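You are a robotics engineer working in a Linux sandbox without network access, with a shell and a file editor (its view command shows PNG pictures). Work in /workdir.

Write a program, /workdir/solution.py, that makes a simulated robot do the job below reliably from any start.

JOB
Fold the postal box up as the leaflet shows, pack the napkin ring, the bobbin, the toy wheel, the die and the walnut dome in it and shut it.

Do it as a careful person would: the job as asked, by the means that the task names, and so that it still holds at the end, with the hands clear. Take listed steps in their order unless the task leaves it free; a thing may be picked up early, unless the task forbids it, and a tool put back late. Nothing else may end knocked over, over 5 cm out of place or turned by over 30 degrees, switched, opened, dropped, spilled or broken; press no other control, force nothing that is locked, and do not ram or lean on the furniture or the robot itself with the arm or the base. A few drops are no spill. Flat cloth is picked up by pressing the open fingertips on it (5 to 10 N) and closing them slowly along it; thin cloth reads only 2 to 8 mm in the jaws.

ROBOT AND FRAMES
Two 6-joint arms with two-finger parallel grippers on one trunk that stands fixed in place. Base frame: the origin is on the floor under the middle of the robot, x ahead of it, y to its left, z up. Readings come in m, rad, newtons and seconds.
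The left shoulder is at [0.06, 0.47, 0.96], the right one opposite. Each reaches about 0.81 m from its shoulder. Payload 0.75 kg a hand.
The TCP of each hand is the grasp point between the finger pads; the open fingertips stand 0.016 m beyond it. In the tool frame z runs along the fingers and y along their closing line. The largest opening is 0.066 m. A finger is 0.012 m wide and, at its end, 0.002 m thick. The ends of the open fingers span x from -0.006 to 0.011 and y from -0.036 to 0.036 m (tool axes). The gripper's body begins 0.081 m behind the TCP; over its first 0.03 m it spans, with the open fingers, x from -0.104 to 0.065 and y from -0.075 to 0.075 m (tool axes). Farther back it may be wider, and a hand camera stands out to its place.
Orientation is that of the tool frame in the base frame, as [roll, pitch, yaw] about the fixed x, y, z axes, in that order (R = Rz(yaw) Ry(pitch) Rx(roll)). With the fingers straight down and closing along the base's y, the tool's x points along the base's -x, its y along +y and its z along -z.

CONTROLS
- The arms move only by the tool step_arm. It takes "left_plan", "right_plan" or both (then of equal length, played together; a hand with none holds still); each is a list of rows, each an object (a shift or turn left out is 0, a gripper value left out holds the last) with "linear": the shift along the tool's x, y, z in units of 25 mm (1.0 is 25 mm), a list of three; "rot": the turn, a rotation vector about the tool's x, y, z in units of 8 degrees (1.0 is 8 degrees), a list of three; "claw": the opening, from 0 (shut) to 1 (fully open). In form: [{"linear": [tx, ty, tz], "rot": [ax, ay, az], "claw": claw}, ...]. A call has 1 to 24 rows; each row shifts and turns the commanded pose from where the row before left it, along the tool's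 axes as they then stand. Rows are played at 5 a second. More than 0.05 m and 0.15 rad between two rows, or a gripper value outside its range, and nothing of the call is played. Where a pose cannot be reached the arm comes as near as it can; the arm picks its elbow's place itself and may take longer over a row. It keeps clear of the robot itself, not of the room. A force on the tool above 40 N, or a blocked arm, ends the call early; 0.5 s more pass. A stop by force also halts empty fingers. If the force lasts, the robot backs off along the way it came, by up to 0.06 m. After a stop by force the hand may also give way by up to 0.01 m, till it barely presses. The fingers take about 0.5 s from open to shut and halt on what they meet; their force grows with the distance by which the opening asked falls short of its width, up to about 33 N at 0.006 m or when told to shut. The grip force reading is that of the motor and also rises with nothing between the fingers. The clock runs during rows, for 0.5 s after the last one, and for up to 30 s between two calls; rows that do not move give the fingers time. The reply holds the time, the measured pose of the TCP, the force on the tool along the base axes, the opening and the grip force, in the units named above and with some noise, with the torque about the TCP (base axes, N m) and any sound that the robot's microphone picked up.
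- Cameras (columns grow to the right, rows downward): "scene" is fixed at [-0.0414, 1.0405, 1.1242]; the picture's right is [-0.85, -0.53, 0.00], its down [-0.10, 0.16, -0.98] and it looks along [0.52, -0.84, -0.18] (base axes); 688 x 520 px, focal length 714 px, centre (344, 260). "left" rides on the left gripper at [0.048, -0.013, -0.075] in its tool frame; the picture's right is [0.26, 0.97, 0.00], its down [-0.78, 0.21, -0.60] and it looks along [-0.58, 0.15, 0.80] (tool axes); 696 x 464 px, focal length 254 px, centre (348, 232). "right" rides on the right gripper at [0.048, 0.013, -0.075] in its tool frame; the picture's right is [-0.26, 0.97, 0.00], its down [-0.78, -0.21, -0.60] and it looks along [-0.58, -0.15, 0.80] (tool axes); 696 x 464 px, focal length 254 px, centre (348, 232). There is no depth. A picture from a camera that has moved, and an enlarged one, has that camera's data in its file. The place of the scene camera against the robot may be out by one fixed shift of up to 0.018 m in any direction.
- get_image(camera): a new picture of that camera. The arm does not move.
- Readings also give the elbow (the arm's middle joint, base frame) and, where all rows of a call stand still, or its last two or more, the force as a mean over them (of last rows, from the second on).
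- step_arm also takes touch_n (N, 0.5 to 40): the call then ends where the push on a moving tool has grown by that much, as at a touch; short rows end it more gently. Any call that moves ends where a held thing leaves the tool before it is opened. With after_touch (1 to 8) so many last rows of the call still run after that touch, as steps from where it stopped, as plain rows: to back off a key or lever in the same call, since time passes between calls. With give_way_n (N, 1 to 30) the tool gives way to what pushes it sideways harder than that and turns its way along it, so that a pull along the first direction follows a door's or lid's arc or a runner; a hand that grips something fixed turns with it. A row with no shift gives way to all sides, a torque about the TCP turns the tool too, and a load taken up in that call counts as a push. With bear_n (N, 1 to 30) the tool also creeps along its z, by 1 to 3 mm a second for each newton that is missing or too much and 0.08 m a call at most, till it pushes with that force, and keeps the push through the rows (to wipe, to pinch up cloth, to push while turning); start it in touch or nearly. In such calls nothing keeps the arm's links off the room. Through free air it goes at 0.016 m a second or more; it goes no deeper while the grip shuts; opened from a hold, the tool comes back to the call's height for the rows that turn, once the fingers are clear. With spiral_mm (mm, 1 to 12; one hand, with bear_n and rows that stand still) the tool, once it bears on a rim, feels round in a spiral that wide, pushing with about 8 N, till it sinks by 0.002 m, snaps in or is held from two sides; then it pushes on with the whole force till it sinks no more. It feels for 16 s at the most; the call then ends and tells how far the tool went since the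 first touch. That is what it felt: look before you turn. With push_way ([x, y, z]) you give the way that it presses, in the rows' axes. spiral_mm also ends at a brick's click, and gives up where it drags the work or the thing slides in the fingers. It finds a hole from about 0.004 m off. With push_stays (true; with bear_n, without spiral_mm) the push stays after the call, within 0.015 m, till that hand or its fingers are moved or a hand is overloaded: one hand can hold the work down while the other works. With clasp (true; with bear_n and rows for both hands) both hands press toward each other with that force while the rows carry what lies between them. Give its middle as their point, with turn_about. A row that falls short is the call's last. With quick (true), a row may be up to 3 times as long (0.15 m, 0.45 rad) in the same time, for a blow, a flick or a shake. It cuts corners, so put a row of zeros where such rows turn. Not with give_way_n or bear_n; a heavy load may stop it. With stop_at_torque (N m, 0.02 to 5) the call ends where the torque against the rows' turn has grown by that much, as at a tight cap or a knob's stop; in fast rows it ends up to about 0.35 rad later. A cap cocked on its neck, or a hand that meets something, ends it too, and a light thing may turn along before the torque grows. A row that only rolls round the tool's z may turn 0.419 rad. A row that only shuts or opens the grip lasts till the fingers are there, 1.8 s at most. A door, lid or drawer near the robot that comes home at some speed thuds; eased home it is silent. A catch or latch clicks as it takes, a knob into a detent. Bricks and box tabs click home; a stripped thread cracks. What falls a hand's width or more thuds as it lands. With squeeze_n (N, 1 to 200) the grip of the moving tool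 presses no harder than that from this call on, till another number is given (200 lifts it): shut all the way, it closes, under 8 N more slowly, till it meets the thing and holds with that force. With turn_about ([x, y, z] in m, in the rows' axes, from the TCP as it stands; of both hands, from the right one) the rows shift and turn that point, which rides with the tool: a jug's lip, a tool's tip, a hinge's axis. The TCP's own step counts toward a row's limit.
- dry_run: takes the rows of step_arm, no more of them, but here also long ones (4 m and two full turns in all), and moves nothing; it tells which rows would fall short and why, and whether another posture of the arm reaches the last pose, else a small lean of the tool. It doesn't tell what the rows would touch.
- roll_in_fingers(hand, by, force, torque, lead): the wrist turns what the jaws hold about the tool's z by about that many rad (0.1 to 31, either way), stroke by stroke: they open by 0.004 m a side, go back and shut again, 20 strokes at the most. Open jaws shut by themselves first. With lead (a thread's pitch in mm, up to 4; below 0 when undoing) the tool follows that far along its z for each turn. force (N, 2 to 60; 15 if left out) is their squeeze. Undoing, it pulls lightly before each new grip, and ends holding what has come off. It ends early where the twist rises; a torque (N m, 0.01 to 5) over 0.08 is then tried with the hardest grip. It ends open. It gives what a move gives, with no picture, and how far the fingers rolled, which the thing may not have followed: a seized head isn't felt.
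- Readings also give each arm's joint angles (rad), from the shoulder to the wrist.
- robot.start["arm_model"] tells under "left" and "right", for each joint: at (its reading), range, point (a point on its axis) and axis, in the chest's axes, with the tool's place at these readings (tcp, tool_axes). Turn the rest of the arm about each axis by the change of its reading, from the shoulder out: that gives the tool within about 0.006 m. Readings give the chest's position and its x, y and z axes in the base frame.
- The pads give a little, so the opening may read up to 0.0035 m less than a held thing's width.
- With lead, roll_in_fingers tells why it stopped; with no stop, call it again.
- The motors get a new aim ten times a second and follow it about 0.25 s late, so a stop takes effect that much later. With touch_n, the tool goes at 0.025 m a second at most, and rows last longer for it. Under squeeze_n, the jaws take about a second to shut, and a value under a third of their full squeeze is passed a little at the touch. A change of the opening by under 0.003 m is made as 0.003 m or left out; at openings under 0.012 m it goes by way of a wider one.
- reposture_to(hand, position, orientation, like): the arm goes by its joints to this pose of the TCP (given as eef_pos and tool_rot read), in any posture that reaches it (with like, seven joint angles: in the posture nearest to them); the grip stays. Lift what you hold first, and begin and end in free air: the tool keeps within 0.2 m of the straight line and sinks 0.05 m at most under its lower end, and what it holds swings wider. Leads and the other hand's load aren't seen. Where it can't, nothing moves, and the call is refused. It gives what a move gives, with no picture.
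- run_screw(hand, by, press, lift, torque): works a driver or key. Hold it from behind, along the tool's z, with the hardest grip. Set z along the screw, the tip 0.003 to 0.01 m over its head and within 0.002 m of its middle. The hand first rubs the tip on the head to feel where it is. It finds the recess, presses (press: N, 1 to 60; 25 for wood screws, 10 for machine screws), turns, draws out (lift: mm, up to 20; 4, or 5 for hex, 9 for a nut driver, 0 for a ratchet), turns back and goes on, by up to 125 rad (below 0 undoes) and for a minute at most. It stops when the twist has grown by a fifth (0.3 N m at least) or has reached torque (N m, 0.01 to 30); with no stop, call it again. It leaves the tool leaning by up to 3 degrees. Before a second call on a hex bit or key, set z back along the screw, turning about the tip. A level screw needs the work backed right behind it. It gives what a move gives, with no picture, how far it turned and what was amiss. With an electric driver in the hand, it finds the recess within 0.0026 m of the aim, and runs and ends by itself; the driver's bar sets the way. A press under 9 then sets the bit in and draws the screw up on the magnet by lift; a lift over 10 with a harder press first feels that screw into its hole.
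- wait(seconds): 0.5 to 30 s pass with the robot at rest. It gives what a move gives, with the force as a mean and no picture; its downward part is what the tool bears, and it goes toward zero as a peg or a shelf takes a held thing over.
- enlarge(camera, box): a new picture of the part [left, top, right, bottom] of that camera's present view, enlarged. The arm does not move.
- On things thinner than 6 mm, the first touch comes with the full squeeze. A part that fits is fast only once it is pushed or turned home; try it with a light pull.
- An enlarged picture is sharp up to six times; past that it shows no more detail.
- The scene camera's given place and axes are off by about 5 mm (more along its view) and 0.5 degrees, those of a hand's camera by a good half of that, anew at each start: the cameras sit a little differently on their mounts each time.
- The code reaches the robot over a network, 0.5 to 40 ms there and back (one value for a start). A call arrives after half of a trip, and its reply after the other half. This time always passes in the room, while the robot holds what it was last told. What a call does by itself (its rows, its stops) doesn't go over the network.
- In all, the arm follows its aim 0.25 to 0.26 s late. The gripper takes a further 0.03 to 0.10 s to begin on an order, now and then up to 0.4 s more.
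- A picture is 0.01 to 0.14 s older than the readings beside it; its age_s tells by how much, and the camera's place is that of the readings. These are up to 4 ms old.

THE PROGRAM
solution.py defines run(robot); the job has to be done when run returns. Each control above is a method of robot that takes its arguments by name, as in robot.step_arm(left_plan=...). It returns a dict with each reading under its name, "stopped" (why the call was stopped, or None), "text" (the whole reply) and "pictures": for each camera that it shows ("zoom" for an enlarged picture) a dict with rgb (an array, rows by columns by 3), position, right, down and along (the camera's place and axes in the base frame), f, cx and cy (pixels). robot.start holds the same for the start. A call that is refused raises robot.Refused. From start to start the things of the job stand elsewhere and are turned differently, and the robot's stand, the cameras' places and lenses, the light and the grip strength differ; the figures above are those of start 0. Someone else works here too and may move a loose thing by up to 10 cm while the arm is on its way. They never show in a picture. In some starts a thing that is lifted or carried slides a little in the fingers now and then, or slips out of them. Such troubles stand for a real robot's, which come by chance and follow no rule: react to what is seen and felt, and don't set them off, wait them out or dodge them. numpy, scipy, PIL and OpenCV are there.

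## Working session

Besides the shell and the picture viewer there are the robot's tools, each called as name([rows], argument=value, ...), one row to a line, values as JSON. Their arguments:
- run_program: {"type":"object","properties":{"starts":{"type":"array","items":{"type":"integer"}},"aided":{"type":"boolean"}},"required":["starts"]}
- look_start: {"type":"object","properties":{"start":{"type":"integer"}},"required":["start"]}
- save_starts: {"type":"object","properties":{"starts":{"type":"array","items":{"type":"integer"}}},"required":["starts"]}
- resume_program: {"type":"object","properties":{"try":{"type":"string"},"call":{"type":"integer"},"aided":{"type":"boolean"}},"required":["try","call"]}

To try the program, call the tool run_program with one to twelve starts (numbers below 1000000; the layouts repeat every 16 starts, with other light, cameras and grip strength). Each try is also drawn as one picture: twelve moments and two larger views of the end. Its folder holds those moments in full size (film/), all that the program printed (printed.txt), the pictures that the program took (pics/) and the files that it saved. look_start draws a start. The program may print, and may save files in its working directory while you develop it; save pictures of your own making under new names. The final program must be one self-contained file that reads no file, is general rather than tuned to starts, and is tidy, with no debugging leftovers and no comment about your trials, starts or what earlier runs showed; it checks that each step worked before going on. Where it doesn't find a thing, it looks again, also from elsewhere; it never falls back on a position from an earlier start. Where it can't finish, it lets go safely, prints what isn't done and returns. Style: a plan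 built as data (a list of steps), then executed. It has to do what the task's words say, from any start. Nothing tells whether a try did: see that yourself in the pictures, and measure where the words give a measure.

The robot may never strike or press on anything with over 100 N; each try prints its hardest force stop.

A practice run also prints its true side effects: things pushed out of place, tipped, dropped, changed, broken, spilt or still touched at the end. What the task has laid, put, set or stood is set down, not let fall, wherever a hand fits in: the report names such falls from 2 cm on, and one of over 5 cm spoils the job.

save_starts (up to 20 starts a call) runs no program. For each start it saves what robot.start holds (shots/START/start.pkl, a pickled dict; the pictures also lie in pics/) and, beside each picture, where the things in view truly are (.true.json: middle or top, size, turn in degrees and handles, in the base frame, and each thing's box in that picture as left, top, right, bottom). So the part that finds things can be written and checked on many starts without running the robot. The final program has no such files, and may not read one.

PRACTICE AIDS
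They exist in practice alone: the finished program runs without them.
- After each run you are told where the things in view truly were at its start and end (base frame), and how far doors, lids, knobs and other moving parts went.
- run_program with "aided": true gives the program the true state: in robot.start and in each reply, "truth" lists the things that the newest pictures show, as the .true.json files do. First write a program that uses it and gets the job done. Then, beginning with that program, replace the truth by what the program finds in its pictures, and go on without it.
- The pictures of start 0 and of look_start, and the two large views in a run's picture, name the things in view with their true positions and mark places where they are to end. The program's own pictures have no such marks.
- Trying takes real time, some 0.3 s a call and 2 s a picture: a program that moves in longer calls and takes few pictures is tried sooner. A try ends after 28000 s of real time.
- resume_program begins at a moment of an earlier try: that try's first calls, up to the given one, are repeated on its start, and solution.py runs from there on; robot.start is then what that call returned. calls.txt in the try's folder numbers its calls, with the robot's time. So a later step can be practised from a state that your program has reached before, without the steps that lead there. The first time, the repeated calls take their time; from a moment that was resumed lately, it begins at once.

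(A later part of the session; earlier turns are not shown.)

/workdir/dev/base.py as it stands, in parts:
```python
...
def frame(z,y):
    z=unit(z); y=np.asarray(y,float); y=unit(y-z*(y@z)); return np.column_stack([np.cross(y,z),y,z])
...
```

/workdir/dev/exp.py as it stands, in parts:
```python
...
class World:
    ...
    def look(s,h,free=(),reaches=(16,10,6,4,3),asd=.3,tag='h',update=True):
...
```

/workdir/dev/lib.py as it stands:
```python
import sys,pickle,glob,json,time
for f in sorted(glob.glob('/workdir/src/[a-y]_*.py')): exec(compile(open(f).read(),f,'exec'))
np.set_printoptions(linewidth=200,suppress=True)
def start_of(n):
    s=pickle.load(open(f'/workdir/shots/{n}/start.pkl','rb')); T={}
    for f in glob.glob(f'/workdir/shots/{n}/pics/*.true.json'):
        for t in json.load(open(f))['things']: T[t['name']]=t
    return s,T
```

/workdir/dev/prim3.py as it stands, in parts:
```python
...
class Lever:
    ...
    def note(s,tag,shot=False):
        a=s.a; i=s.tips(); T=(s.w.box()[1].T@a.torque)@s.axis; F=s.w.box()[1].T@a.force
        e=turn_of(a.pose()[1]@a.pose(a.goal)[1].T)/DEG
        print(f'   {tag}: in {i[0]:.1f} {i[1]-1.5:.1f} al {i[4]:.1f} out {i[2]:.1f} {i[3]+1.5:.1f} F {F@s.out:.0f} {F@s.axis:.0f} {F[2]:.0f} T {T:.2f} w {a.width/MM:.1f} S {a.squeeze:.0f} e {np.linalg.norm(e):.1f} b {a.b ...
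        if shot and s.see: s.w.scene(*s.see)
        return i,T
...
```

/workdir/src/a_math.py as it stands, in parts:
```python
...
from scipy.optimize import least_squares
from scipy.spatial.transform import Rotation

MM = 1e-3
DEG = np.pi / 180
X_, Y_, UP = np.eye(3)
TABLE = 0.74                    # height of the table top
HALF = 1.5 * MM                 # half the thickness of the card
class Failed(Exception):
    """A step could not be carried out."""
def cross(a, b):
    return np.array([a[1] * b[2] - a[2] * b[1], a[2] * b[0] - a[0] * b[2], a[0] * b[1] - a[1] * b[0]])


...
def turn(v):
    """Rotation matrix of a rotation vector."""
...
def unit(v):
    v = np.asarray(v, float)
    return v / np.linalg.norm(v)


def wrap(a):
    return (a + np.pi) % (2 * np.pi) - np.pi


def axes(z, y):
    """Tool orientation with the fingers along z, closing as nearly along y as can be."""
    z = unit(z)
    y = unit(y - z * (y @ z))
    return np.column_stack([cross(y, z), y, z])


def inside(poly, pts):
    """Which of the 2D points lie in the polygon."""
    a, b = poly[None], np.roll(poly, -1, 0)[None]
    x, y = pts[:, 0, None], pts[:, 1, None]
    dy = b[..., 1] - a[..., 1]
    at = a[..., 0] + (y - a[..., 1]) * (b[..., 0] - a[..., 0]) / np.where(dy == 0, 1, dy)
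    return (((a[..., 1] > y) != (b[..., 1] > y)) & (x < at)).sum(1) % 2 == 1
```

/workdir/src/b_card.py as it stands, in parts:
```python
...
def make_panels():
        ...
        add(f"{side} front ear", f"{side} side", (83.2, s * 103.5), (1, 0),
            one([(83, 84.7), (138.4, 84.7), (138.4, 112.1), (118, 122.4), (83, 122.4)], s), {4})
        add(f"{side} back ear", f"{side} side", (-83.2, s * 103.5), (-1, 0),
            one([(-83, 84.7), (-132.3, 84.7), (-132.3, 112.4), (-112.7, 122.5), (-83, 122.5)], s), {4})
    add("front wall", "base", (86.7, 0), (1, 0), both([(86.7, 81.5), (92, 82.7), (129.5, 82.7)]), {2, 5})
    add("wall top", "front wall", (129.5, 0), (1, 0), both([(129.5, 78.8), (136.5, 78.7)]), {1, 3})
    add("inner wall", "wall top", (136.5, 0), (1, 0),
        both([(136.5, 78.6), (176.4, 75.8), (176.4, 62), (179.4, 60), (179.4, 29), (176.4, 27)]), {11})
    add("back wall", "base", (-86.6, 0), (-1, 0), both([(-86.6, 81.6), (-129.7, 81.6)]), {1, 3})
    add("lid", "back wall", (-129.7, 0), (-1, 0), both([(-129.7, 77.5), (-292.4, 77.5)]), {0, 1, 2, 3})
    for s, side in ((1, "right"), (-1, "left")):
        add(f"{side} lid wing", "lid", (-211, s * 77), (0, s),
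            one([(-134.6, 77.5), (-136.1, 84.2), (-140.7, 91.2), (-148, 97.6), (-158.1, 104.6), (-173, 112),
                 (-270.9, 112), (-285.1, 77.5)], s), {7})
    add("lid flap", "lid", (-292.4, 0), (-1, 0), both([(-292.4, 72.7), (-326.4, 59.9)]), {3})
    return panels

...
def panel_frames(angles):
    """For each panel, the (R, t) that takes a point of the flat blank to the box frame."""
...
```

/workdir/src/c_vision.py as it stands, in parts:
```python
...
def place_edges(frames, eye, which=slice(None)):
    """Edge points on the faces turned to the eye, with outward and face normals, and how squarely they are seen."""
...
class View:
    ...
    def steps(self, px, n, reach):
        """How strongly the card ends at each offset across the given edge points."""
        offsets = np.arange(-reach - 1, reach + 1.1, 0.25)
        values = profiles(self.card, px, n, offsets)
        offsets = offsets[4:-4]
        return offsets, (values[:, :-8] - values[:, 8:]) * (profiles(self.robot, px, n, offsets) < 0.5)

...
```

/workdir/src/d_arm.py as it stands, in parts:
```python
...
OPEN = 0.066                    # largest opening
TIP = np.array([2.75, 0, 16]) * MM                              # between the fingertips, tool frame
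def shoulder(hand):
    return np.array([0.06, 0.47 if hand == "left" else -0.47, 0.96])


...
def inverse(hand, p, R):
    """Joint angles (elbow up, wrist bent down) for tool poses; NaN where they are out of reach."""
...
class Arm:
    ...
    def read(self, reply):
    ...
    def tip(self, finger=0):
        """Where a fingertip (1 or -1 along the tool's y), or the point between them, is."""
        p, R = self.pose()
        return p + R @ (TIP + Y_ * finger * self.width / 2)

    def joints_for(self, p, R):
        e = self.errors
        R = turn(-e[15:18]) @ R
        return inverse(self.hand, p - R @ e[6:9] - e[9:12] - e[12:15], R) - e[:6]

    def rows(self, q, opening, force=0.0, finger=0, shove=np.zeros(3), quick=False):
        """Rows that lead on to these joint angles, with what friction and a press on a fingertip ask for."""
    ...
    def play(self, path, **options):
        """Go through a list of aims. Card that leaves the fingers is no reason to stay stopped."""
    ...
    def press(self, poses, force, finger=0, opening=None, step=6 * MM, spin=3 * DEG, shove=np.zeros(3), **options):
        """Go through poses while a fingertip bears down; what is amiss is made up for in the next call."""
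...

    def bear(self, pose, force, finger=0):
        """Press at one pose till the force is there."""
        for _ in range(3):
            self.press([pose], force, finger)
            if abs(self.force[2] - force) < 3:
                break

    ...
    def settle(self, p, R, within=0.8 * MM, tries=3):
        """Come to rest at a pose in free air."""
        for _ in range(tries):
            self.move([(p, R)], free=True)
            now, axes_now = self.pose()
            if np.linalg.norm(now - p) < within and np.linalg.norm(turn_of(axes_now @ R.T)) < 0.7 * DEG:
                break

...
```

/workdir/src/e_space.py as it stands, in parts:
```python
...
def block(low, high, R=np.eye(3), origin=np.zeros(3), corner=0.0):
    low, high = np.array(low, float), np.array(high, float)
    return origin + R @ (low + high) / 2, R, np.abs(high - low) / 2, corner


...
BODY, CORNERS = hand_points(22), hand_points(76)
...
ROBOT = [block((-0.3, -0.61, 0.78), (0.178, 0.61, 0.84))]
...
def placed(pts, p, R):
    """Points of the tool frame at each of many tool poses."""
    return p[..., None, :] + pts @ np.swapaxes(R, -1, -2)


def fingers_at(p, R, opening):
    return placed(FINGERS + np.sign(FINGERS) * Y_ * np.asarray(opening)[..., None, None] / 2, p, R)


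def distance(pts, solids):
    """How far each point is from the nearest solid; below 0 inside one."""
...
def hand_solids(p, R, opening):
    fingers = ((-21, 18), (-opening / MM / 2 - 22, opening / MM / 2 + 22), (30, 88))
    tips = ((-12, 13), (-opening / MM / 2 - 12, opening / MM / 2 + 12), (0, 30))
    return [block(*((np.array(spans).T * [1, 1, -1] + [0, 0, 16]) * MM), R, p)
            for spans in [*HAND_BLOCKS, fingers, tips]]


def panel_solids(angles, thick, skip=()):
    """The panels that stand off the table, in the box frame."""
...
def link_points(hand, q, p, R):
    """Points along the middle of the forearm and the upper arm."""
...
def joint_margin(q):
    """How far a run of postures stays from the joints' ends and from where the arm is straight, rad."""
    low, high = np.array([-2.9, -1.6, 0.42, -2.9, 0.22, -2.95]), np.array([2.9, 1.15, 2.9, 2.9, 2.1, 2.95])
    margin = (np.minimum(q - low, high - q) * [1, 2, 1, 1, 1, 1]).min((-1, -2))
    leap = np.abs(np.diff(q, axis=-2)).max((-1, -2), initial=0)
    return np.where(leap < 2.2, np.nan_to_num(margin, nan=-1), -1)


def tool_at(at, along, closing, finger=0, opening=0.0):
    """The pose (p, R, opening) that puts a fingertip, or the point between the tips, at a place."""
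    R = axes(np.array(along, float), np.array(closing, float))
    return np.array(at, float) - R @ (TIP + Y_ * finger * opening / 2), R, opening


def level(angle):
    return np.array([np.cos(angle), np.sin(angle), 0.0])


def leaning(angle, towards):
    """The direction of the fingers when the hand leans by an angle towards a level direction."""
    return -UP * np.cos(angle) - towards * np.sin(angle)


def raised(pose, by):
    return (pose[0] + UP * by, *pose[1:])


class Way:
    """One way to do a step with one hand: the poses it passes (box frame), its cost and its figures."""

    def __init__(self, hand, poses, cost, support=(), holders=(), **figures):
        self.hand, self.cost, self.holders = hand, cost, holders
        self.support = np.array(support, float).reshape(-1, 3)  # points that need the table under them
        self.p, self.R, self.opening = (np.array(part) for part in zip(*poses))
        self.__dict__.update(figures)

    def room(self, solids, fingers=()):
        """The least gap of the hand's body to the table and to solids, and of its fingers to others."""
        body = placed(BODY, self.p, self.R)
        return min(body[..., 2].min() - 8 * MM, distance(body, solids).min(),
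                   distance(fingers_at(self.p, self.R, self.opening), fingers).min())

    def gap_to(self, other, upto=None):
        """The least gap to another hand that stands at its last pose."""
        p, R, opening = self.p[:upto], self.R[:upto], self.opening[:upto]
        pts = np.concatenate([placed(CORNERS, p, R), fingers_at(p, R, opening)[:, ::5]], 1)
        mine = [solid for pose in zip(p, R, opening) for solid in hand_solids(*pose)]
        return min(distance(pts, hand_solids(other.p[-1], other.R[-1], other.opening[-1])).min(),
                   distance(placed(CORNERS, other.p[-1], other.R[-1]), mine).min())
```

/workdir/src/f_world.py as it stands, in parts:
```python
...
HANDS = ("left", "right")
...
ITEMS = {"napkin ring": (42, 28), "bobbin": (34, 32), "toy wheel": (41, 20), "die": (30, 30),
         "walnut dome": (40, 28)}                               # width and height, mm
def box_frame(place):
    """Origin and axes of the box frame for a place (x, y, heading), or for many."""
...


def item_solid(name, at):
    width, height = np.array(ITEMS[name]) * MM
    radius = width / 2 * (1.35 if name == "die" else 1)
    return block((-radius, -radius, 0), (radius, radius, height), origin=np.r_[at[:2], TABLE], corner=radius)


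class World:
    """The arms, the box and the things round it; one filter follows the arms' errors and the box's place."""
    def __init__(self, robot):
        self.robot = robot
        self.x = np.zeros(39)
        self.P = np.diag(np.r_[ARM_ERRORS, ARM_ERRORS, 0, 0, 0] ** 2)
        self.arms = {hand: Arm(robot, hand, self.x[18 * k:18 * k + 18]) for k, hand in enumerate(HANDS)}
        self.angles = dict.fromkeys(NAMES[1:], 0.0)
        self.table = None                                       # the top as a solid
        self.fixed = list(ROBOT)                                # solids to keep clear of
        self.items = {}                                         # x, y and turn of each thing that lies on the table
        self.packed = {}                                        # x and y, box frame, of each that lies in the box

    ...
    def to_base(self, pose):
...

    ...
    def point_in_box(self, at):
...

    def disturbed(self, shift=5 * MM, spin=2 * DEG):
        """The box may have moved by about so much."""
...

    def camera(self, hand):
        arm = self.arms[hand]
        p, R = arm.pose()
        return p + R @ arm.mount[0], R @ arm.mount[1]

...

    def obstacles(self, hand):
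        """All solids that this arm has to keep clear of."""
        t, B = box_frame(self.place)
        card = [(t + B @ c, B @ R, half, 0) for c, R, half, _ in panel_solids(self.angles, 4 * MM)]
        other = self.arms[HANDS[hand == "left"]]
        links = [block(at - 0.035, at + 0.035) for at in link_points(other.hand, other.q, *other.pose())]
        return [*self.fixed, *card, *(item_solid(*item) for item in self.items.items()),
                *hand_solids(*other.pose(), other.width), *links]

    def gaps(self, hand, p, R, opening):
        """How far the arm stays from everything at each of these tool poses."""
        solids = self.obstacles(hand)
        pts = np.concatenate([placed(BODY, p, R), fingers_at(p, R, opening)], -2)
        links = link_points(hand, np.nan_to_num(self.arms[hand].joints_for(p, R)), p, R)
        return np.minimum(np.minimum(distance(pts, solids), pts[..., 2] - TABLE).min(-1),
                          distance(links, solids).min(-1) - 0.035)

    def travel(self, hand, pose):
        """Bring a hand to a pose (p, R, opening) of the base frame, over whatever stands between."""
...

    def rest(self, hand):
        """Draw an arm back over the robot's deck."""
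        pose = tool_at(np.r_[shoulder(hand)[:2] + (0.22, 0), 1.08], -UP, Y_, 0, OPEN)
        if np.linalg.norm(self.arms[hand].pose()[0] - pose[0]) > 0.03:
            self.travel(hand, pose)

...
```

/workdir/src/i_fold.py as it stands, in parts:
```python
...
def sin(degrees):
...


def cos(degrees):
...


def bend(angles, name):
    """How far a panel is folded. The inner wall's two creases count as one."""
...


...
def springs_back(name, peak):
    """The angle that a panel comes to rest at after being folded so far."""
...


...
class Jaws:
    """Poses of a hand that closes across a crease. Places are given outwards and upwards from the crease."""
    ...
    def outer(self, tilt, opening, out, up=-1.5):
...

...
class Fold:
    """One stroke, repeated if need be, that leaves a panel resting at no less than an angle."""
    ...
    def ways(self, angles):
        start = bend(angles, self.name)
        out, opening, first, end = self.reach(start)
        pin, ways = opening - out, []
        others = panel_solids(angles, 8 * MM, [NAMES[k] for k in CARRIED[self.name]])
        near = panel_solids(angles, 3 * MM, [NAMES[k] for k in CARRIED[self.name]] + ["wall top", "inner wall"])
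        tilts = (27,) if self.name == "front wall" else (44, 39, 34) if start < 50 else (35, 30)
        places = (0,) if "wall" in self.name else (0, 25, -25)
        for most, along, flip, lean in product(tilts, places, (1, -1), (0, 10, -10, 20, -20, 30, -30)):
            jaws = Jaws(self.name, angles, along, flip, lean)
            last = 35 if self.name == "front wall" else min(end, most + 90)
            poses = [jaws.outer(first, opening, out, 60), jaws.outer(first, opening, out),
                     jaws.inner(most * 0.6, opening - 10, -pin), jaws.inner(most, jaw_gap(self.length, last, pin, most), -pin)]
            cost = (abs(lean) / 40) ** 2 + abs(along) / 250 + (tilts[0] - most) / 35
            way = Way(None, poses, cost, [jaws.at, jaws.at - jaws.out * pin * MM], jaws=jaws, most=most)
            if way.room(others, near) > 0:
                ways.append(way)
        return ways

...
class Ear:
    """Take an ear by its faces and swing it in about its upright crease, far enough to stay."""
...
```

```bash
cd /workdir; python3 - <<'E'
s=open('src/e_space.py').read()
a=s.index('class Way:')
s=s[:a]+'''class Way:
    """One way to do a step: the poses that the hand passes (box frame), its cost and its own figures."""

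    def __init__(self, poses, cost, support=(), **figures):
        self.cost = cost
        self.support = np.array(support, float).reshape(-1, 3)  # points that need the table under them
        self.p, self.R, self.opening = (np.array(part) for part in zip(*poses))
        self.role, self.holders = None, ()                      # for two hands: "front" or "back", the other's ways
        self.body = placed(BODY, self.p, self.R)
        self.fingers = fingers_at(self.p, self.R, self.opening)
        self.outline = np.vstack([*placed(CORNERS, self.p, self.R), *self.fingers[:, ::7]])
        self.__dict__.update(figures)

    def pose(self, k):
        return self.p[k], self.R[k], self.opening[k]

    def room(self, solids, for_fingers=()):
        """The least gap of the hand's body to the table and to solids, and of its fingers to others."""
        return min(self.body[..., 2].min() - 8 * MM, distance(self.body, solids).min(),
                   distance(self.fingers, for_fingers).min())

    def held_by(self, role, holders, upto=None):
        """Make this a way for two hands, with those holders that its first poses keep clear of."""
        mine = [solid for k in range(len(self.p[:upto])) for solid in hand_solids(*self.pose(k))]
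        theirs = np.array([np.vstack([holder.body[-1], holder.fingers[-1, ::3]]) for holder in holders])
        self.role, self.holders = role, np.flatnonzero(distance(theirs, mine).min(1) > 12 * MM)
        self.all_holders = holders
        return self
'''
open('src/e_space.py','w').write(s)
s=open('src/i_fold.py').read()
s=s.replace("Way(None, ","Way(")
open('src/i_fold.py','w').write(s)
E
cat > src/j_two.py <<'E'


# ---------------------------------------------------------------- steps for two hands
# The card springs back harder than the box is heavy, so one hand pins the box while the other works.

def pins(spots, solids, for_fingers):
    """Ways to pin the box with shut fingertips at one of these points (mm)."""
    ways = []
    for spot, lean, side, yaw in product(spots, (0, 12, 22, 32, 41), range(0, 360, 30), range(0, 360, 90)):
        if lean or side < 90:
            at = np.array(spot) * MM + UP * 4.8 * MM * sin(lean)
            pose = tool_at(at, leaning(lean * DEG, level(side * DEG)), level((side + yaw) * DEG), 0, 4 * MM)
            way = Way([raised(pose, 0.06), pose], (lean / 60) ** 2, [at * [1, 1, 0]])
            if way.room(solids, for_fingers) > 0:
                ways.append(way)
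    return ways


def pin(world, way, force, shove=np.zeros(3)):
    arm = world.arms[way.hand]
    world.travel(arm.hand, world.to_base(way.pose(0)))
    world.look(arm.hand)
    pose = world.to_base(way.pose(1))
    arm.move([raised(pose, 10 * MM)], step=12 * MM, free=True)
    arm.settle(*raised(pose, 7 * MM)[:2], tries=1)
    arm.move([pose], step=4 * MM, rest=0)
    arm.press([pose], 0.6 * force)
    arm.bear(pose, force)
    note(world, arm, "pin")
    if arm.force[2] < 0.5 * force or arm.pose()[0][2] < pose[0][2] - 8 * MM:
        raise Failed("the box is not pinned")


def unpin(world, way, away):
    arm = world.arms[way.hand]
    p, R = arm.pose(arm.goal)
    away = box_frame(world.place)[1] @ away
    arm.move([(p + UP * 0.015, R), (p + UP * 0.06 + away * 0.02, R), (p + UP * 0.075 + away * 0.07, R)], step=20 * MM)


class Lock:
    """Sweep the front wall up with the outer fingertip and roll the inner wall over the ears with the inner."""

    tries = 4
    what = "lock the front wall"
    WALLS = ["front wall", "wall top", "inner wall"]

    def done(self, world):
        return bend(world.angles, "front wall") > 78 and bend(world.angles, "inner wall") > 166

    def result(self, angles):
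        return {**angles, **dict.fromkeys([*self.WALLS, "right front ear", "left front ear"], 90 * DEG)}

    @staticmethod
    def path(jaws, start, tilt):
        """Poses that come down, sweep the wall up, hook the inner wall and roll it over."""
        def hooked(angle, height):
            inner = np.array([-5 - 26 * sin(angle) + 1.5 * cos(angle), 43 + 26 * cos(angle) + 1.5 * sin(angle)])
            across, rise = (1, height) - inner
            return jaws.outer(max(np.arctan2(rise, across) / DEG, tilt), np.hypot(across, rise), 1, height)

        first = max(3, start - 18)
        clear = 34 * cos(first) + 19, max(4, 34 * sin(first))
        sweep = np.linspace(first, 90, 13)
        return ([jaws.outer(tilt, 66, clear[0] + 4, clear[1] + 46), jaws.outer(tilt, 66, *clear)],
                [jaws.outer(tilt, 66, 34 * cos(a) + sin(a), 34 * sin(a) + 1.5 * cos(a)) for a in sweep], sweep,
                [jaws.outer(tilt, 42, 1, 34)] + [hooked(a, 34) for a in (62, 75, 88, 100)],
                [hooked(a, h) for a, h in ((112, 30), (124, 26), (136, 22), (148, 19), (160, 17), (172, 15.5))])

    def ways(self, angles):
        solids = panel_solids(angles, 8 * MM)
        holders = pins([(0, 0, 1.5), (-20, 0, 1.5)], solids, panel_solids(angles, 4 * MM))
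        ways = []
        for tilt, flip, lean in product((-45, -37), (1, -1), range(-36, 37, 9)):
            jaws = Jaws("front wall", angles, 0, flip, lean)
            down, sweep, _, hook, roll = self.path(jaws, bend(angles, "front wall"), tilt)
            way = Way([*down, sweep[0], sweep[-1], hook[-1], roll[2], roll[-1], raised(roll[-1], 0.06)],
                      (lean / 50) ** 2 + (tilt + 45) / 40, [jaws.at], jaws=jaws, tilt=tilt)
            if way.room(solids) > 0:
                ways.append(way.held_by("front", holders, 5))
        return ways

    def do(self, world, way):
        arm, jaws = world.arms[way.hand], way.jaws

        def path():
            down, sweep, angles, hook, roll = self.path(jaws, bend(world.angles, "front wall"), way.tilt)
            return [[world.to_base(pose) for pose in part] for part in (down, sweep, hook, roll)], angles

        world.travel(arm.hand, path()[0][0][0])
        pin(world, way.holder, 25)
        world.look(arm.hand, self.WALLS)
        (down, sweep, hook, roll), angles = path()
        inwards = -box_frame(world.place)[1] @ jaws.out
        arm.move([raised(down[1], 8 * MM)], free=True)
        arm.move([down[1]], free=True)
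        arm.push(sweep, [10 * min(1, k / 3) * (inwards * sin(a) + UP * cos(a)) for k, a in enumerate(angles)], jaws.flip)
        note(world, arm, "swept", 2)
        arm.insist(sweep[-1], 10 * inwards, jaws.flip)
        note(world, arm, "upright", 2)
        arm.push(hook, [np.interp(k, (1, 4), (10, 3)) * inwards - np.interp(k, (1, 4), (0, 10)) * UP
                        for k in range(len(hook))], 0, squeeze_n=200)
        note(world, arm, "hooked", 2)
        unpin(world, way.holder, -X_)
        for k, pose in enumerate(roll):
            arm.push([pose], [np.interp(k, (0, 5), (10, 4)) * -UP], 0)
            note(world, arm, "rolled", 2)
        arm.grip(0)
        note(world, arm, "squeezed", 2)
        arm.grip(26 * MM)
        p, R = arm.pose()
        arm.move([(p + UP * 0.085, R)], step=12 * MM)
        world.angles = self.result(world.angles)
        world.disturbed(8 * MM, 3 * DEG)
        world.inspect(arm.hand, self.WALLS)
        world.rest(way.holder.hand)


class Lift:
    """Take the lid by its flap and lift it till its end stays off the table."""

    tries = 3
    what = "lift the lid"

    def done(self, world):
        return bend(world.angles, "back wall") > 15

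    def result(self, angles):
        return {**angles, "back wall": 24 * DEG}

    @staticmethod
    def pose(angles, back, along, flip, lean, out=15.0, opening=0.0):
        lag = np.interp(back, (20, 50), (0, 14))
        E, t = panel_frames({**angles, "back wall": back * DEG})["lid flap"]
        at = E @ (-292.4 - out, along, 0) * MM + t
        R = turn(Y_ * -lag * DEG) @ axes(E[:, 0], flip * E[:, 2]) @ turn(Y_ * lean * DEG)
        return at - R @ TIP, R, opening * MM

    def ways(self, angles):
        solids, start = panel_solids(angles, 8 * MM), bend(angles, "back wall")
        holders, ways = pins([(0, 0, 1.5), (25, 0, 1.5)], solids, panel_solids(angles, 4 * MM)), []
        for top, along, flip, lean in product((50, 42), (0, 25, -25), (1, -1), (0, 12, -12, 24, -24)):
            grip = along, flip, lean
            way = Way([self.pose(angles, start, *grip, 65, 30), *(self.pose(angles, b, *grip) for b in (start, 25, top)),
                       self.pose(angles, 25, *grip, 65, 30)],
                      (lean / 45) ** 2 + abs(along) / 200 + (50 - top) / 40, [(-0.08, 0, 0)], grip=grip, top=top)
            if way.room(panel_solids(angles, 8 * MM)) > 0:
                ways.append(way.held_by("back", holders))
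        return ways

    def do(self, world, way):
        arm = world.arms[way.hand]

        def at(back, *more):
            return world.to_base(self.pose(world.angles, back, *way.grip, *more))

        start = bend(world.angles, "back wall")
        world.travel(arm.hand, at(start, 65, 30))
        pin(world, way.holder, 20)
        world.look(arm.hand, ["lid flap"])
        arm.move([at(start, 42, 30)], free=True)
        arm.move([at(start, 15, 30)], free=True)
        arm.grip(0, squeeze_n=200)
        note(world, arm, "grip", 2)
        if not 0.8 * MM < arm.width < 4.5 * MM:
            raise Failed("the flap is not in the fingers")
        arm.move([at(back) for back in np.linspace(start, way.top, 14)[1:]], step=15 * MM)
        note(world, arm, "top", 2)
        rest = springs_back("back wall", way.top - 4)
        arm.move([at(back) for back in np.linspace(way.top, rest, 6)[1:]], step=20 * MM)
        arm.grip(30 * MM)
        arm.move([at(rest, 65, 30)], step=12 * MM)
        unpin(world, way.holder, X_)
        world.angles = {**world.angles, "back wall": rest * DEG}
        world.disturbed()
        world.inspect(arm.hand, ["back wall", "lid", "lid flap"])


class Swing:
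    """Push the lid from behind with shut fingertips: till the back wall stands, or on till the box is shut."""

    tries = 3

    def __init__(self, shut):
        self.shut = shut
        self.what = "shut the lid" if shut else "raise the back wall"

    def done(self, world):
        back, lid = bend(world.angles, "back wall"), bend(world.angles, "lid")
        return back + lid > 174 if self.shut else back > 38

    def result(self, angles):
        return {**angles, "back wall": (90 if self.shut else 46) * DEG, "lid": 90 * DEG * self.shut}

    @staticmethod
    def pose(back, lid, flip, side, lean, off=0.0):
        """The pose that holds the lid at these angles, or stays so many mm behind it."""
        E, t = panel_frames({"back wall": back * DEG, "lid": lid * DEG})["lid"]
        lean = np.interp(back + lid, (90, 180), (lean, 8))
        slope = min(lean - (11.5 if flip < 0 else 20), 90 - back - lid)
        at = E @ (-292.4, 0, -1.5) * MM + t + (28 * np.array([sin(slope), 0, -cos(slope)]) - off * X_) * MM
        R = turn(X_ * side * DEG) @ axes(leaning(lean * DEG, -X_), flip * Y_)
        return at - R @ (TIP - X_ * flip * 4.8 * MM * np.interp(back + lid, (150, 180), (1, 0))), R, 6 * MM

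    def course(self, angles):
        """The back wall's and the lid's angles along the way."""
        back, lid = bend(angles, "back wall"), bend(angles, "lid")
        rising = np.linspace((back, lid), (88, max(lid, 11) + 30 * (lid > 20)), int((88 - back) / 5) + 2)
        return np.vstack([rising, np.linspace(rising[-1], (88, 92), 17)[1:]]) if self.shut else rising

    def ways(self, angles):
        course, ways = self.course(angles), []
        held = course[course.sum(1) <= 136]
        passed = [solid for back, lid in held[::-4] for solid in panel_solids(
            {**angles, "back wall": back * DEG, "lid": lid * DEG}, 10 * MM)]
        spots = [(83.2, v, 44.5) for v in (0, 35, -35)] if self.shut else [(0, 0, 1.5), (25, 0, 1.5)]
        holders = pins(spots, passed, panel_solids(angles, 4 * MM, Lock.WALLS + NAMES[1:7] if self.shut else ()))
        for flip, side, lean in product((1, -1), (0, 15, -15, 28, -28), (34, 24, 14)[self.shut:][:2]):
            hand = flip, side, lean
            first = self.pose(*course[0], *hand, 15)
            poses = [raised(first, 0.05), first, *(self.pose(*step, *hand) for step in held[::-4][::-1])]
            upto = len(poses)
            poses += [self.pose(*step, *hand) for step in course[len(held):][::-4][::-1]]
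            cost = (side / 55) ** 2 + (lean < (20 if self.shut else 30)) * 0.15 + (flip > 0) * 0.1
            way = Way(poses, cost, [(-0.08, 0, 0), (0.08, 0, 0)], figures=hand)
            if way.room(panel_solids(angles, 6 * MM)) > 0:
                ways.append(way.held_by("back", holders, upto))
        return ways

    def do(self, world, way):
        arm = world.arms[way.hand]

        def at(step, off=0.0):
            return world.to_base(self.pose(*step, *way.figures, off))

        world.travel(arm.hand, raised(at(self.course(world.angles)[0], 15), 0.05))
        pin(world, way.holder, 22)
        world.look(arm.hand, ["back wall", "lid"])
        course = self.course(world.angles)
        held, free = course[course.sum(1) <= 136], course[course.sum(1) > 136]
        arm.move([at(course[0], 15)], step=10 * MM, free=True)
        for part in np.array_split(held, 3):
            arm.move([at(step) for step in part], step=18 * MM, rest=0)
            note(world, arm, f"swing {part[-1].round()}", 2)
        if self.shut:
            unpin(world, way.holder, X_)
            for part in np.array_split(free, 4):
                arm.move([at(step) for step in part], step=10 * MM, rest=0)
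                note(world, arm, f"swing {part[-1].round()}", 2)
            arm.bear(at((88, 92)), 14)
            note(world, arm, "pressed", 2)
            arm.move([raised(at((88, 92)), 0.09)])
        else:
            back = np.linspace(held[-1], (44, 0), 9)[1:]
            arm.move([at(step) for step in back] + [at(back[-1], 15), raised(at(back[-1], 15), 0.05)], step=20 * MM)
            unpin(world, way.holder, X_)
        world.angles = self.result(world.angles)
        world.disturbed()
        world.inspect(arm.hand, ["back wall", "lid"])
E
python3 - <<'E'
s=open('/workdir/src/d_arm.py').read()
s=s.replace('''    def bear(self''','''    def push(self, poses, forces, finger, **options):
        """Go through poses while a fingertip meets the given force at each."""
        self.trim, self.boost = np.zeros(6), 0.0
        path = [(self.joints_for(p, R), opening, 0, finger, force) for (p, R, opening), force in zip(poses, forces)]
        if np.isnan([step[0] for step in path]).any():
            raise Failed(f"out of the {self.hand} arm's reach")
        self.play(path + path[-1:], **options)

    def insist(self, pose, force, finger, more=8.0):
        """Push on along a force, by up to so many newtons, till the fingertip is where the pose has it."""
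        way, added = unit(force), 0.0
        for _ in range(3):
            short = (pose[0] + pose[1] @ (TIP + Y_ * finger * pose[2] / 2) - self.tip(finger)) @ way
            if short < 1.2 * MM or added >= more:
                break
            added = min(more, added + short / MM)
            self.push([pose], [force + way * added], finger)

    def bear(self''')
open('/workdir/src/d_arm.py','w').write(s)
E
cat > src/k_items.py <<'E'


# ---------------------------------------------------------------- carrying the things

GRIPS = {"napkin ring": (15, 7), "bobbin": (28, 10), "toy wheel": (12, 5), "die": (17, 7),
         "walnut dome": (10, 3)}                                # height of the hold and the tips' way past it, mm
LEANS = (0, 12, -12, 24, -24, 34, -34, 43, -43)
YAWS = np.arange(0, 360, 15) * DEG
OVER_THINGS, OVER_WALLS = 40 * MM, 52 * MM


def holding(name, at, lean, yaws, floor=TABLE):
    """Tool poses that hold a thing standing at a place, closing along each of the yaws."""
    R = box_frame(np.outer(yaws, UP))[1] @ axes(-UP, X_) @ turn(Y_ * lean * DEG)
    height, past = np.array(GRIPS[name]) * MM
    return np.asarray(at)[..., None, :2] @ np.eye(2, 3) + UP * (floor + height) + R @ (UP * past - TIP), R


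def hold_scores(world, hand, name, at, lean, yaws, opening, floor=TABLE):
    """How well a hand can hold a thing at a place, at each yaw; 1 is ample."""
    p, R = holding(name, at, lean, yaws, floor)
    p, R = np.stack([p, p + UP * 0.06], 1), np.stack([R, R], 1)
    q = world.arms[hand].joints_for(p, R)
    score = np.minimum(joint_margin(q) / 0.12, 1.3)
    i = np.flatnonzero(score > 0)
    if len(i):
        solids = world.obstacles(hand, but=name, arms=False, thick=HALF)
        gaps = [distance(placed(BODY, p[i], R[i]), solids) / 0.02, distance(fingers_at(p[i], R[i], opening), solids) / 0.006,
                (distance(link_points(hand, q[i], p[i], R[i]), solids) - 0.035) / 0.02,
                (placed(CORNERS, p[i], R[i])[..., 2] - TABLE) / 0.02]
        score[i] = np.min([score[i], *(gap.min((1, 2)) for gap in gaps)], 0)
    return score - (lean / 75) ** 2


def pick_yaws(world, name):
    return wrap(world.items[name][2] + np.arange(4) * np.pi / 2) if name == "die" else YAWS


def picks(world, name, at=None):
    """The best score and yaw of each hand and lean that can pick a thing up."""
    found, yaws = {}, pick_yaws(world, name) if at is None else YAWS
    for hand, lean in product(HANDS, LEANS):
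        score = hold_scores(world, hand, name, world.items[name] if at is None else at, lean, yaws,
                            min(OPEN, ITEMS[name][0] * MM + 0.022))
        if score.max() > 0:
            found[hand, lean] = score, yaws
    return found


def transport(world, name, options, to, floor=TABLE):
    """The best (score, hand, lean, yaw at the thing, yaw at the place) to bring a thing to a place."""
    best = (0, None)
    for (hand, lean), (first, yaws) in options.items():
        if first.max() > best[0]:
            second = hold_scores(world, hand, name, to, lean, YAWS, ITEMS[name][0] * MM + 0.008, floor)
            arm = world.arms[hand]
            qa, qb = (np.nan_to_num(arm.joints_for(*holding(name, at, lean, y)))
                      for at, y in ((world.items[name], yaws), (to, YAWS)))
            score = np.minimum(first[:, None], second) - 0.06 * np.abs(qa[:, None] - qb).max(2)
            score -= 0.01 * np.abs(qa - arm.goal).max(1)[:, None]
            i, j = np.unravel_index(score.argmax(), score.shape)
            if score[i, j] > best[0]:
                best = score[i, j], hand, lean, yaws[i], YAWS[j]
    return best if best[1] else None


def carry(world, name, to, slot=None):
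    """Bring a thing to a place on the table, or to a slot in the box."""
    width, floor = ITEMS[name][0] * MM, TABLE + 2 * HALF * (slot is not None)

    def pose(at, yaw, level_of, up=0.0):
        p, R = holding(name, at, lean, [yaw], level_of)
        return p[0] + UP * up, R[0]

    for _ in range(4):
        choice = transport(world, name, picks(world, name), to, floor)
        if choice is None:
            raise Failed(f"no hand can bring the {name} there")
        _, hand, lean, yaw, last_yaw = choice
        arm, was, wide = world.arms[hand], world.items[name].copy(), min(OPEN, width + 0.022)
        world.rest(HANDS[hand == "left"])
        world.travel(hand, (*pose(was, yaw, TABLE, 0.06), OPEN))
        world.spot(hand, name)
        if np.linalg.norm((world.items[name] - was)[:2]) < 12 * MM:
            break
    else:
        raise Failed(f"the {name} does not stay put")
    at = world.items[name]
    if name == "die":
        yaw += wrap(4 * (at[2] - yaw)) / 4
    arm.move([(*pose(at, yaw, TABLE, 0.03), wide)], free=True)
    arm.move([pose(at, yaw, TABLE)], free=True)
    arm.grip(0, squeeze_n=18)
    note(world, arm, "took " + name, 2)
    if abs(arm.width - width + 1.5 * MM) > 6 * MM:
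        raise Failed(f"the {name} is not in the fingers")
    held, low = arm.width, arm.pose()[0][2] - pose(at, yaw, TABLE)[0][2]

    def check():
        if arm.width < held - 5 * MM:
            world.lost(name, arm.tip())
            raise Failed(f"the {name} slipped out")

    arm.move([pose(at, yaw, TABLE, OVER_THINGS + low)], step=10 * MM)
    check()
    high = OVER_WALLS if slot is not None or bend(world.angles, "right side") > 10 else OVER_THINGS
    world.ferry(hand, name, pose(to, last_yaw, TABLE, high + low), high + low)
    check()
    if slot is not None:
        heading = world.place[2]
        world.look(hand)
        to, last_yaw = world.to_base((np.r_[slot, 0], np.eye(3)))[0], last_yaw + world.place[2] - heading
    arm.move([pose(to, last_yaw, floor, 12 * MM + low)], free=True)
    arm.move([pose(to, last_yaw, floor, low - MM)], step=3 * MM)
    check()
    arm.grip(min(OPEN, held + 0.009), squeeze_n=200)
    arm.move([pose(to, last_yaw, floor, 0.07)], step=10 * MM)
    note(world, arm, "left " + name, 2)
    world.items[name] = np.r_[to[:2], at[2] + last_yaw - yaw]
    if slot is not None:
        world.packed[name] = world.items.pop(name)
    return hand


class Pack:
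    """Set a thing down in the box. The things stand in two rows, and the fingers close across the rows."""

    tries = 4
    ROWS = {"napkin ring": (-32, 0), "bobbin": (-32, 45), "toy wheel": (32, -25), "die": (-32, -45),
            "walnut dome": (32, 25)}

    def __init__(self, name):
        self.name, self.what = name, f"pack the {name}"

    def done(self, world):
        return self.name in world.packed

    def result(self, angles):
        return angles

    def ways(self, angles):
        ways = []
        for quarter, flip, lean in product(range(4), (0, np.pi), LEANS):
            yaw = quarter * np.pi / 2
            shift = np.sign(holding("die", (0, 0), lean, [yaw + flip])[1][0, :, 2] * abs(lean)) @ np.diag([1, 1, 0])
            shift = level(yaw + np.pi / 2) * (shift @ level(yaw + np.pi / 2)) * min(abs(lean) / 4, 6)
            slots = {name: (level(yaw) * a + level(yaw + np.pi / 2) * b + shift - 2 * X_)[:2] * MM
                     for name, (a, b) in self.ROWS.items()}
            poses = [(*(part[0] for part in holding(name, slot, lean, [yaw + flip], HALF)), (ITEMS[name][0] + 8) * MM)
                     for name, slot in slots.items()]
            way = Way(poses + [raised(poses[0], 0.06)], (lean / 50) ** 2, [(0, 0, 0)], slots=slots)
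            if way.room(panel_solids(angles, 10 * MM), panel_solids(angles, HALF)) > 0:
                ways.append(way)
        return ways
E
cat > src/l_plan.py <<'E'


# ---------------------------------------------------------------- where the box has to lie for each step

ENOUGH = 0.15                                                   # the least score at which a way is taken


def fitness(way, hand, places, world, solids):
    """How well a hand can go a way with the box at each place; 1 is ample room in the joints and all round."""
    t, B = box_frame(places)
    fit = np.full(len(places), -1.0)
    wrists = placed(way.p - 0.2 * way.R[..., 2], t, B) - shoulder(hand)
    i = np.flatnonzero((wrists ** 2).sum(2).max(1) < 0.602 ** 2)
    if len(i):
        p, R = placed(way.p, t[i], B[i]), B[i, None] @ way.R
        q = inverse(hand, p, R)
        fit[i] = np.minimum(joint_margin(q) / 0.12, -distance(placed(way.support, t[i], B[i]), [world.table]).max(1) / 0.012)
        p, R, q, i = (part[fit[i] > 0] for part in (p, R, q, i))
    if len(i):
        gaps = np.minimum(distance(placed(way.outline, t[i], B[i]), solids).min(1),
                          distance(link_points(hand, q, p, R), solids).min((1, 2)) - 0.035)
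        fit[i] = np.minimum(fit[i], gaps / 0.015)
    return np.minimum(fit, 1.3) - way.cost


def best_ways(ways, places, world, solids):
    """For each place the best score, and the numbers of that way, of its hand and of its holder."""
    front = int(level(world.place[2]) @ (shoulder("right") - shoulder("left")) > 0)
    best, choice, holding_scores = np.full(len(places), -1.0), np.zeros((len(places), 3), int), None
    for k in np.argsort([way.cost for way in ways]):
        way = ways[k]
        for h in {None: (0, 1), "front": (front,), "back": (1 - front,)}[way.role]:
            i = np.flatnonzero(best < 1.3 - way.cost)
            score, holder = fitness(way, HANDS[h], places[i], world, solids), np.zeros(len(i), int)
            if way.role:
                if not len(way.holders):
                    continue
                if holding_scores is None:
                    holding_scores = np.array([fitness(other, HANDS[1 - h], places, world, solids)
                                               for other in way.all_holders])
                scores = holding_scores[way.holders][:, i]
                score, holder = np.minimum(score, scores.max(0)) + 0.01 * score, way.holders[scores.argmax(0)]
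            better = score > best[i]
            best[i[better]] = score[better]
            choice[i[better]] = np.column_stack([0 * holder + k, 0 * holder + h, holder])[better]
    return best, choice


def chosen(ways, choice):
    way = ways[choice[0]]
    way.hand = HANDS[choice[1]]
    if way.role:
        way.holder = way.all_holders[choice[2]]
        way.holder.hand = HANDS[1 - choice[1]]
    return way


def card_points(angles):
    """Points along the card's cut edges and over its panels, box frame."""
    frames = panel_frames(angles)
    grid = np.array(list(product(np.arange(-320, 180, 30), np.arange(-120, 121, 30)))) * MM
    return np.vstack([place_edges(frames, UP, slice(None, None, 5))[0]] + [
        grid[inside(PANELS[name]["poly"], grid)] @ R[:, :2].T + t for name, (R, t) in frames.items()])


def lying(angles, places, world):
    """How well the card lies at each place: clear of what stands round it, its base on the table."""
    t, B = box_frame(places)
    base = np.c_[PANELS["base"]["poly"], np.zeros(4)]
    return np.minimum(distance(placed(card_points(angles), t, B), world.fixed).min(1) / 0.012,
                      -distance(placed(base, t, B), [world.table]).max(1) / 0.01)


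class Planner:
    """Chooses a place of the box for each step, gets it there, and clears the things out of its way."""

    def __init__(self, world):
        self.world, self.known, self.tables = world, {}, {}
        centre, axes_of, half, _ = world.table
        along, across = (np.arange(-size + 0.08, size - 0.08, step) for size, step in zip(half, (0.025, 0.015)))
        spots = centre[:2] + np.array(list(product(along, across))) @ axes_of[:2, :2].T
        square = np.arctan2(*axes_of[1::-1, 0])
        square += np.pi * (abs(wrap(square - world.place[2])) > np.pi / 2)
        headings = {round(wrap(square + a * DEG - world.place[2]) / (4 * DEG)) for a in (-10, 0, 10)} | {0}
        places = np.array([(*spot, world.place[2] + k * 4 * DEG) for spot in spots for k in headings])
        near = np.min([np.linalg.norm(places[:, :2] - shoulder(hand)[:2], axis=1) for hand in HANDS], 0) < 0.7
        closed = {name: 90 * DEG for name in NAMES[1:]}
        self.places = places[near & (lying(closed, places, world) > 0.5)]

    def ways(self, step, angles):
        key = type(step), step.what if not isinstance(step, Pack) else "", *(round(a / (6 * DEG)) for a in angles.values())
        if key not in self.known:
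            self.known[key] = step.ways(angles)
        return self.known[key]

    def table(self, step, angles):
        """The step's score and way at each of the places."""
        key = "pack" if isinstance(step, Pack) else step
        if key not in self.tables:
            ways, lies = self.ways(step, angles), lying(angles, self.places, self.world)
            score, choice = np.full(len(lies), -1.0), np.zeros((len(lies), 3), int)
            score[lies > 0], choice[lies > 0] = best_ways(ways, self.places[lies > 0], self.world, self.world.fixed)
            self.tables[key] = ways, angles, np.minimum(score, lies), choice
        return self.tables[key]

    def route(self, steps):
        """For each step a place of the box, the way that suits there, and the card's angles."""
        world, places = self.world, np.vstack([self.world.place, self.places])
        apart = np.linalg.norm(places[:, None, :2] - places[:, :2], axis=2)
        spin = np.abs(wrap(places[:, None, 2] - places[:, 2]))
        moving = np.where(spin <= 1.8 * apart, 1 + 2 * apart + spin, 50) * (1 - np.eye(len(places)))
        angles, stages, go_on = world.angles, [], len(steps)
        for k, step in enumerate(steps):
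            ways, planned, score, choice = self.table(step, angles)
            here = (-1.0, (0, 0, 0))
            if k <= go_on:
                ways_here = self.ways(step, angles) if k == 0 else ways
                here = [part[0] for part in best_ways(ways_here, places[:1], world, world.fixed)]
                go_on = k if here[0] < ENOUGH else go_on
            score = np.r_[here[0], score]
            stages.append((np.where(score > ENOUGH, (1.3 - score) ** 3, 20 - score), [ways_here, ways],
                           np.vstack([here[1], choice]), angles))
            angles = step.result(angles)
        value, moves = np.zeros(len(places)), []
        for step, (cost, *_) in zip(steps[::-1], stages[::-1]):
            loaded = 1 + 3 * (bool(world.packed) or any(isinstance(s, Pack) for s in steps[:steps.index(step)]))
            total = moving * loaded + (cost + value)
            value = total.min(1)
            moves.append(total.argmin(1))
        at, route = 0, []
        for move, (cost, ways, choice, angles) in zip(moves[::-1], stages):
            at = move[at]
            route.append((places[at], ways[int(at > 0)], choice[at], angles, cost[at]))
        return route

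    def taken(self, route):
        """The table's ground that the card and the low parts of the hands need along a route."""
        pts, last = [], self.world.place
        for place, ways, choice, angles, _ in route:
            way, card = chosen(ways, choice), card_points(angles)
            hands = np.vstack([w.outline for w in ([way, way.holder] if way.role else [way])])
            pts.append(placed(hands[hands[:, 2] < 0.045], *box_frame(place)))
            between = np.linspace(last, place, int(np.linalg.norm((place - last)[:2]) / 0.02) + 2)
            pts += list(placed(card[card[:, 2] < 0.04], *box_frame(between)))
            last = place
        return cKDTree(np.vstack(pts)[:, :2])

    def park(self, name, grounds, then=None):
        """Stand a thing where it is off the first of these grounds that leaves room, handy for a later place."""
        world = self.world
        centre, axes_of, half, _ = world.table
        spots = centre[:2] + np.array(list(product(*(np.arange(0.035 - h, h - 0.035, 0.015) for h in half[:2])))) @ axes_of[:2, :2].T
        others = np.array([at[:2] for other, at in world.items.items() if other != name] + [(9, 9)])
        room = np.minimum(np.linalg.norm(spots[:, None] - others, axis=2).min(1) - 0.065,
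                          distance(np.c_[spots, np.full(len(spots), TABLE + 0.02)], world.fixed) - 0.045)
        options, was = picks(world, name), world.items[name]
        for ground in grounds:
            free = spots[(room > 0) & (ground.query(spots)[0] > 0.042)]
            ease = np.zeros(len(free))
            for hand, lean in options:
                reach = joint_margin(inverse(hand, *holding(name, free, lean, YAWS[::2]))[..., None, :]).max(1, initial=0)
                ease = np.maximum(ease, np.minimum(reach / 0.12, 1) - (lean / 75) ** 2)
            handy = np.min([np.linalg.norm(free - shoulder(hand)[:2], axis=1) for hand in HANDS], 0)
            merit = np.where(ease > ENOUGH, ease - 4 * np.maximum(handy, 0.55) - np.linalg.norm(free - was[:2], axis=1), -9)
            best = None
            for k in np.argsort(-merit)[:40]:
                if merit[k] > -9 and (best is None or best[0] < 0.9):
                    choice = transport(world, name, options, free[k])
                    if choice:
                        world.items[name] = np.r_[free[k], was[2] + choice[4] - choice[3]]
                        onward = then(name) if then else 1
                        world.items[name] = was
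                        if best is None or min(choice[0] + 0.5, onward + 0.5) > best[0]:
                            best = min(choice[0] + 0.5, onward + 0.5), free[k]
            if best:
                return carry(world, name, best[1])
        raise Failed(f"there is no room to stand the {name}")

    def drag(self, to):
        """Press both fingertips on the card and slide it to a place, or as far that way as one hand can."""
        world, ways = self.world, []
        start, walls = world.place.copy(), panel_solids(world.angles, 5 * MM)
        held = [item_solid(name, np.r_[world.point_in_box(np.r_[at[:2], 0])[:2]], HALF) for name, at in world.packed.items()]
        spots = [(u, v) for u in (0, 35, -35) for v in (0, 35, -35)]
        spots += [(-180, 0), (-240, 0)] * (bend(world.angles, "back wall") < 3)
        for (u, v), yaw, lean, opening in product(spots, range(0, 360, 45), (0, 15, -15, 30, -30, 42, -42), (56, 8)):
            if opening > 8 or held:
                R = axes(-UP, level(yaw * DEG)) @ turn(Y_ * lean * DEG)
                at = np.array([u, v, 1.5 + 4.8 * abs(sin(lean))]) * MM
                pose = at - R @ TIP, R, opening * MM
                tips = [at * [1, 1, 0] + s * R[:, 1] * opening * MM / 2 for s in (1, -1)]
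                way = Way([raised(pose, 0.06), pose], (lean / 60) ** 2 + np.hypot(u + 40, v) / 900 + (opening < 56) / 4, tips)
                if way.room(walls, walls + held) > 0:
                    ways.append(way)
        across = world.table[1][:2, 1]
        sideways = np.r_[across * ((to - start)[:2] @ across), 0]
        for corner in (to, start + sideways, to - sideways):
            path = np.linspace(start, corner, 7)
            lies = lying(world.angles, path, world)
            if lies.min() > min(lies[0], lies[-1], 0.6) - 0.2 and np.linalg.norm((corner - start)[:2]) > 0.01:
                break
        else:
            path = np.linspace(start, to, 7)
        solids = world.fixed + [item_solid(*item) for item in world.items.items()]
        scores = np.array([[np.minimum.accumulate(fitness(way, hand, path, world, solids)) for hand in HANDS] for way in ways])
        merit = np.where(scores > ENOUGH, scores + np.arange(7), -1)[..., 1:]
        k, h, far = np.unravel_index(merit.argmax(), merit.shape)
        if merit.max() < 0:
            raise Failed("no hand can slide the box")
        way, arm = ways[k], world.arms[HANDS[h]]
        world.rest(HANDS[1 - h])
        world.travel(arm.hand, world.to_base(way.pose(0)))
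        world.look(arm.hand)
        if np.linalg.norm((world.place - start)[:2]) > 0.025:
            return
        start, end = world.place.copy(), path[far + 1]
        pose = world.to_base(way.pose(1))
        arm.move([raised(pose, 10 * MM)], step=12 * MM, free=True)
        arm.move([pose], step=4 * MM, rest=0)
        arm.bear(pose, 14)
        first, length = arm.tip(), np.linalg.norm((end - start)[:2])
        pull = np.r_[unit((end - start)[:2]), 0] * 5
        for part in np.array_split(np.linspace(start, end, int(length / 0.012) + 5)[1:], int(length / 0.06) + 1):
            arm.press([(t + B @ way.p[1], B @ way.R[1]) for t, B in zip(*box_frame(part))], 14, step=14 * MM, shove=pull)
            note(world, arm, "drag")
        share = (arm.tip() - first)[:2] @ (end - start)[:2] / length ** 2
        p, R = arm.pose()
        arm.move([(p + UP * 0.015, R), (p + UP * 0.08, R, OPEN)], step=15 * MM)
        world.shift(start + (end - start) * np.clip(share, 0, 1.1))
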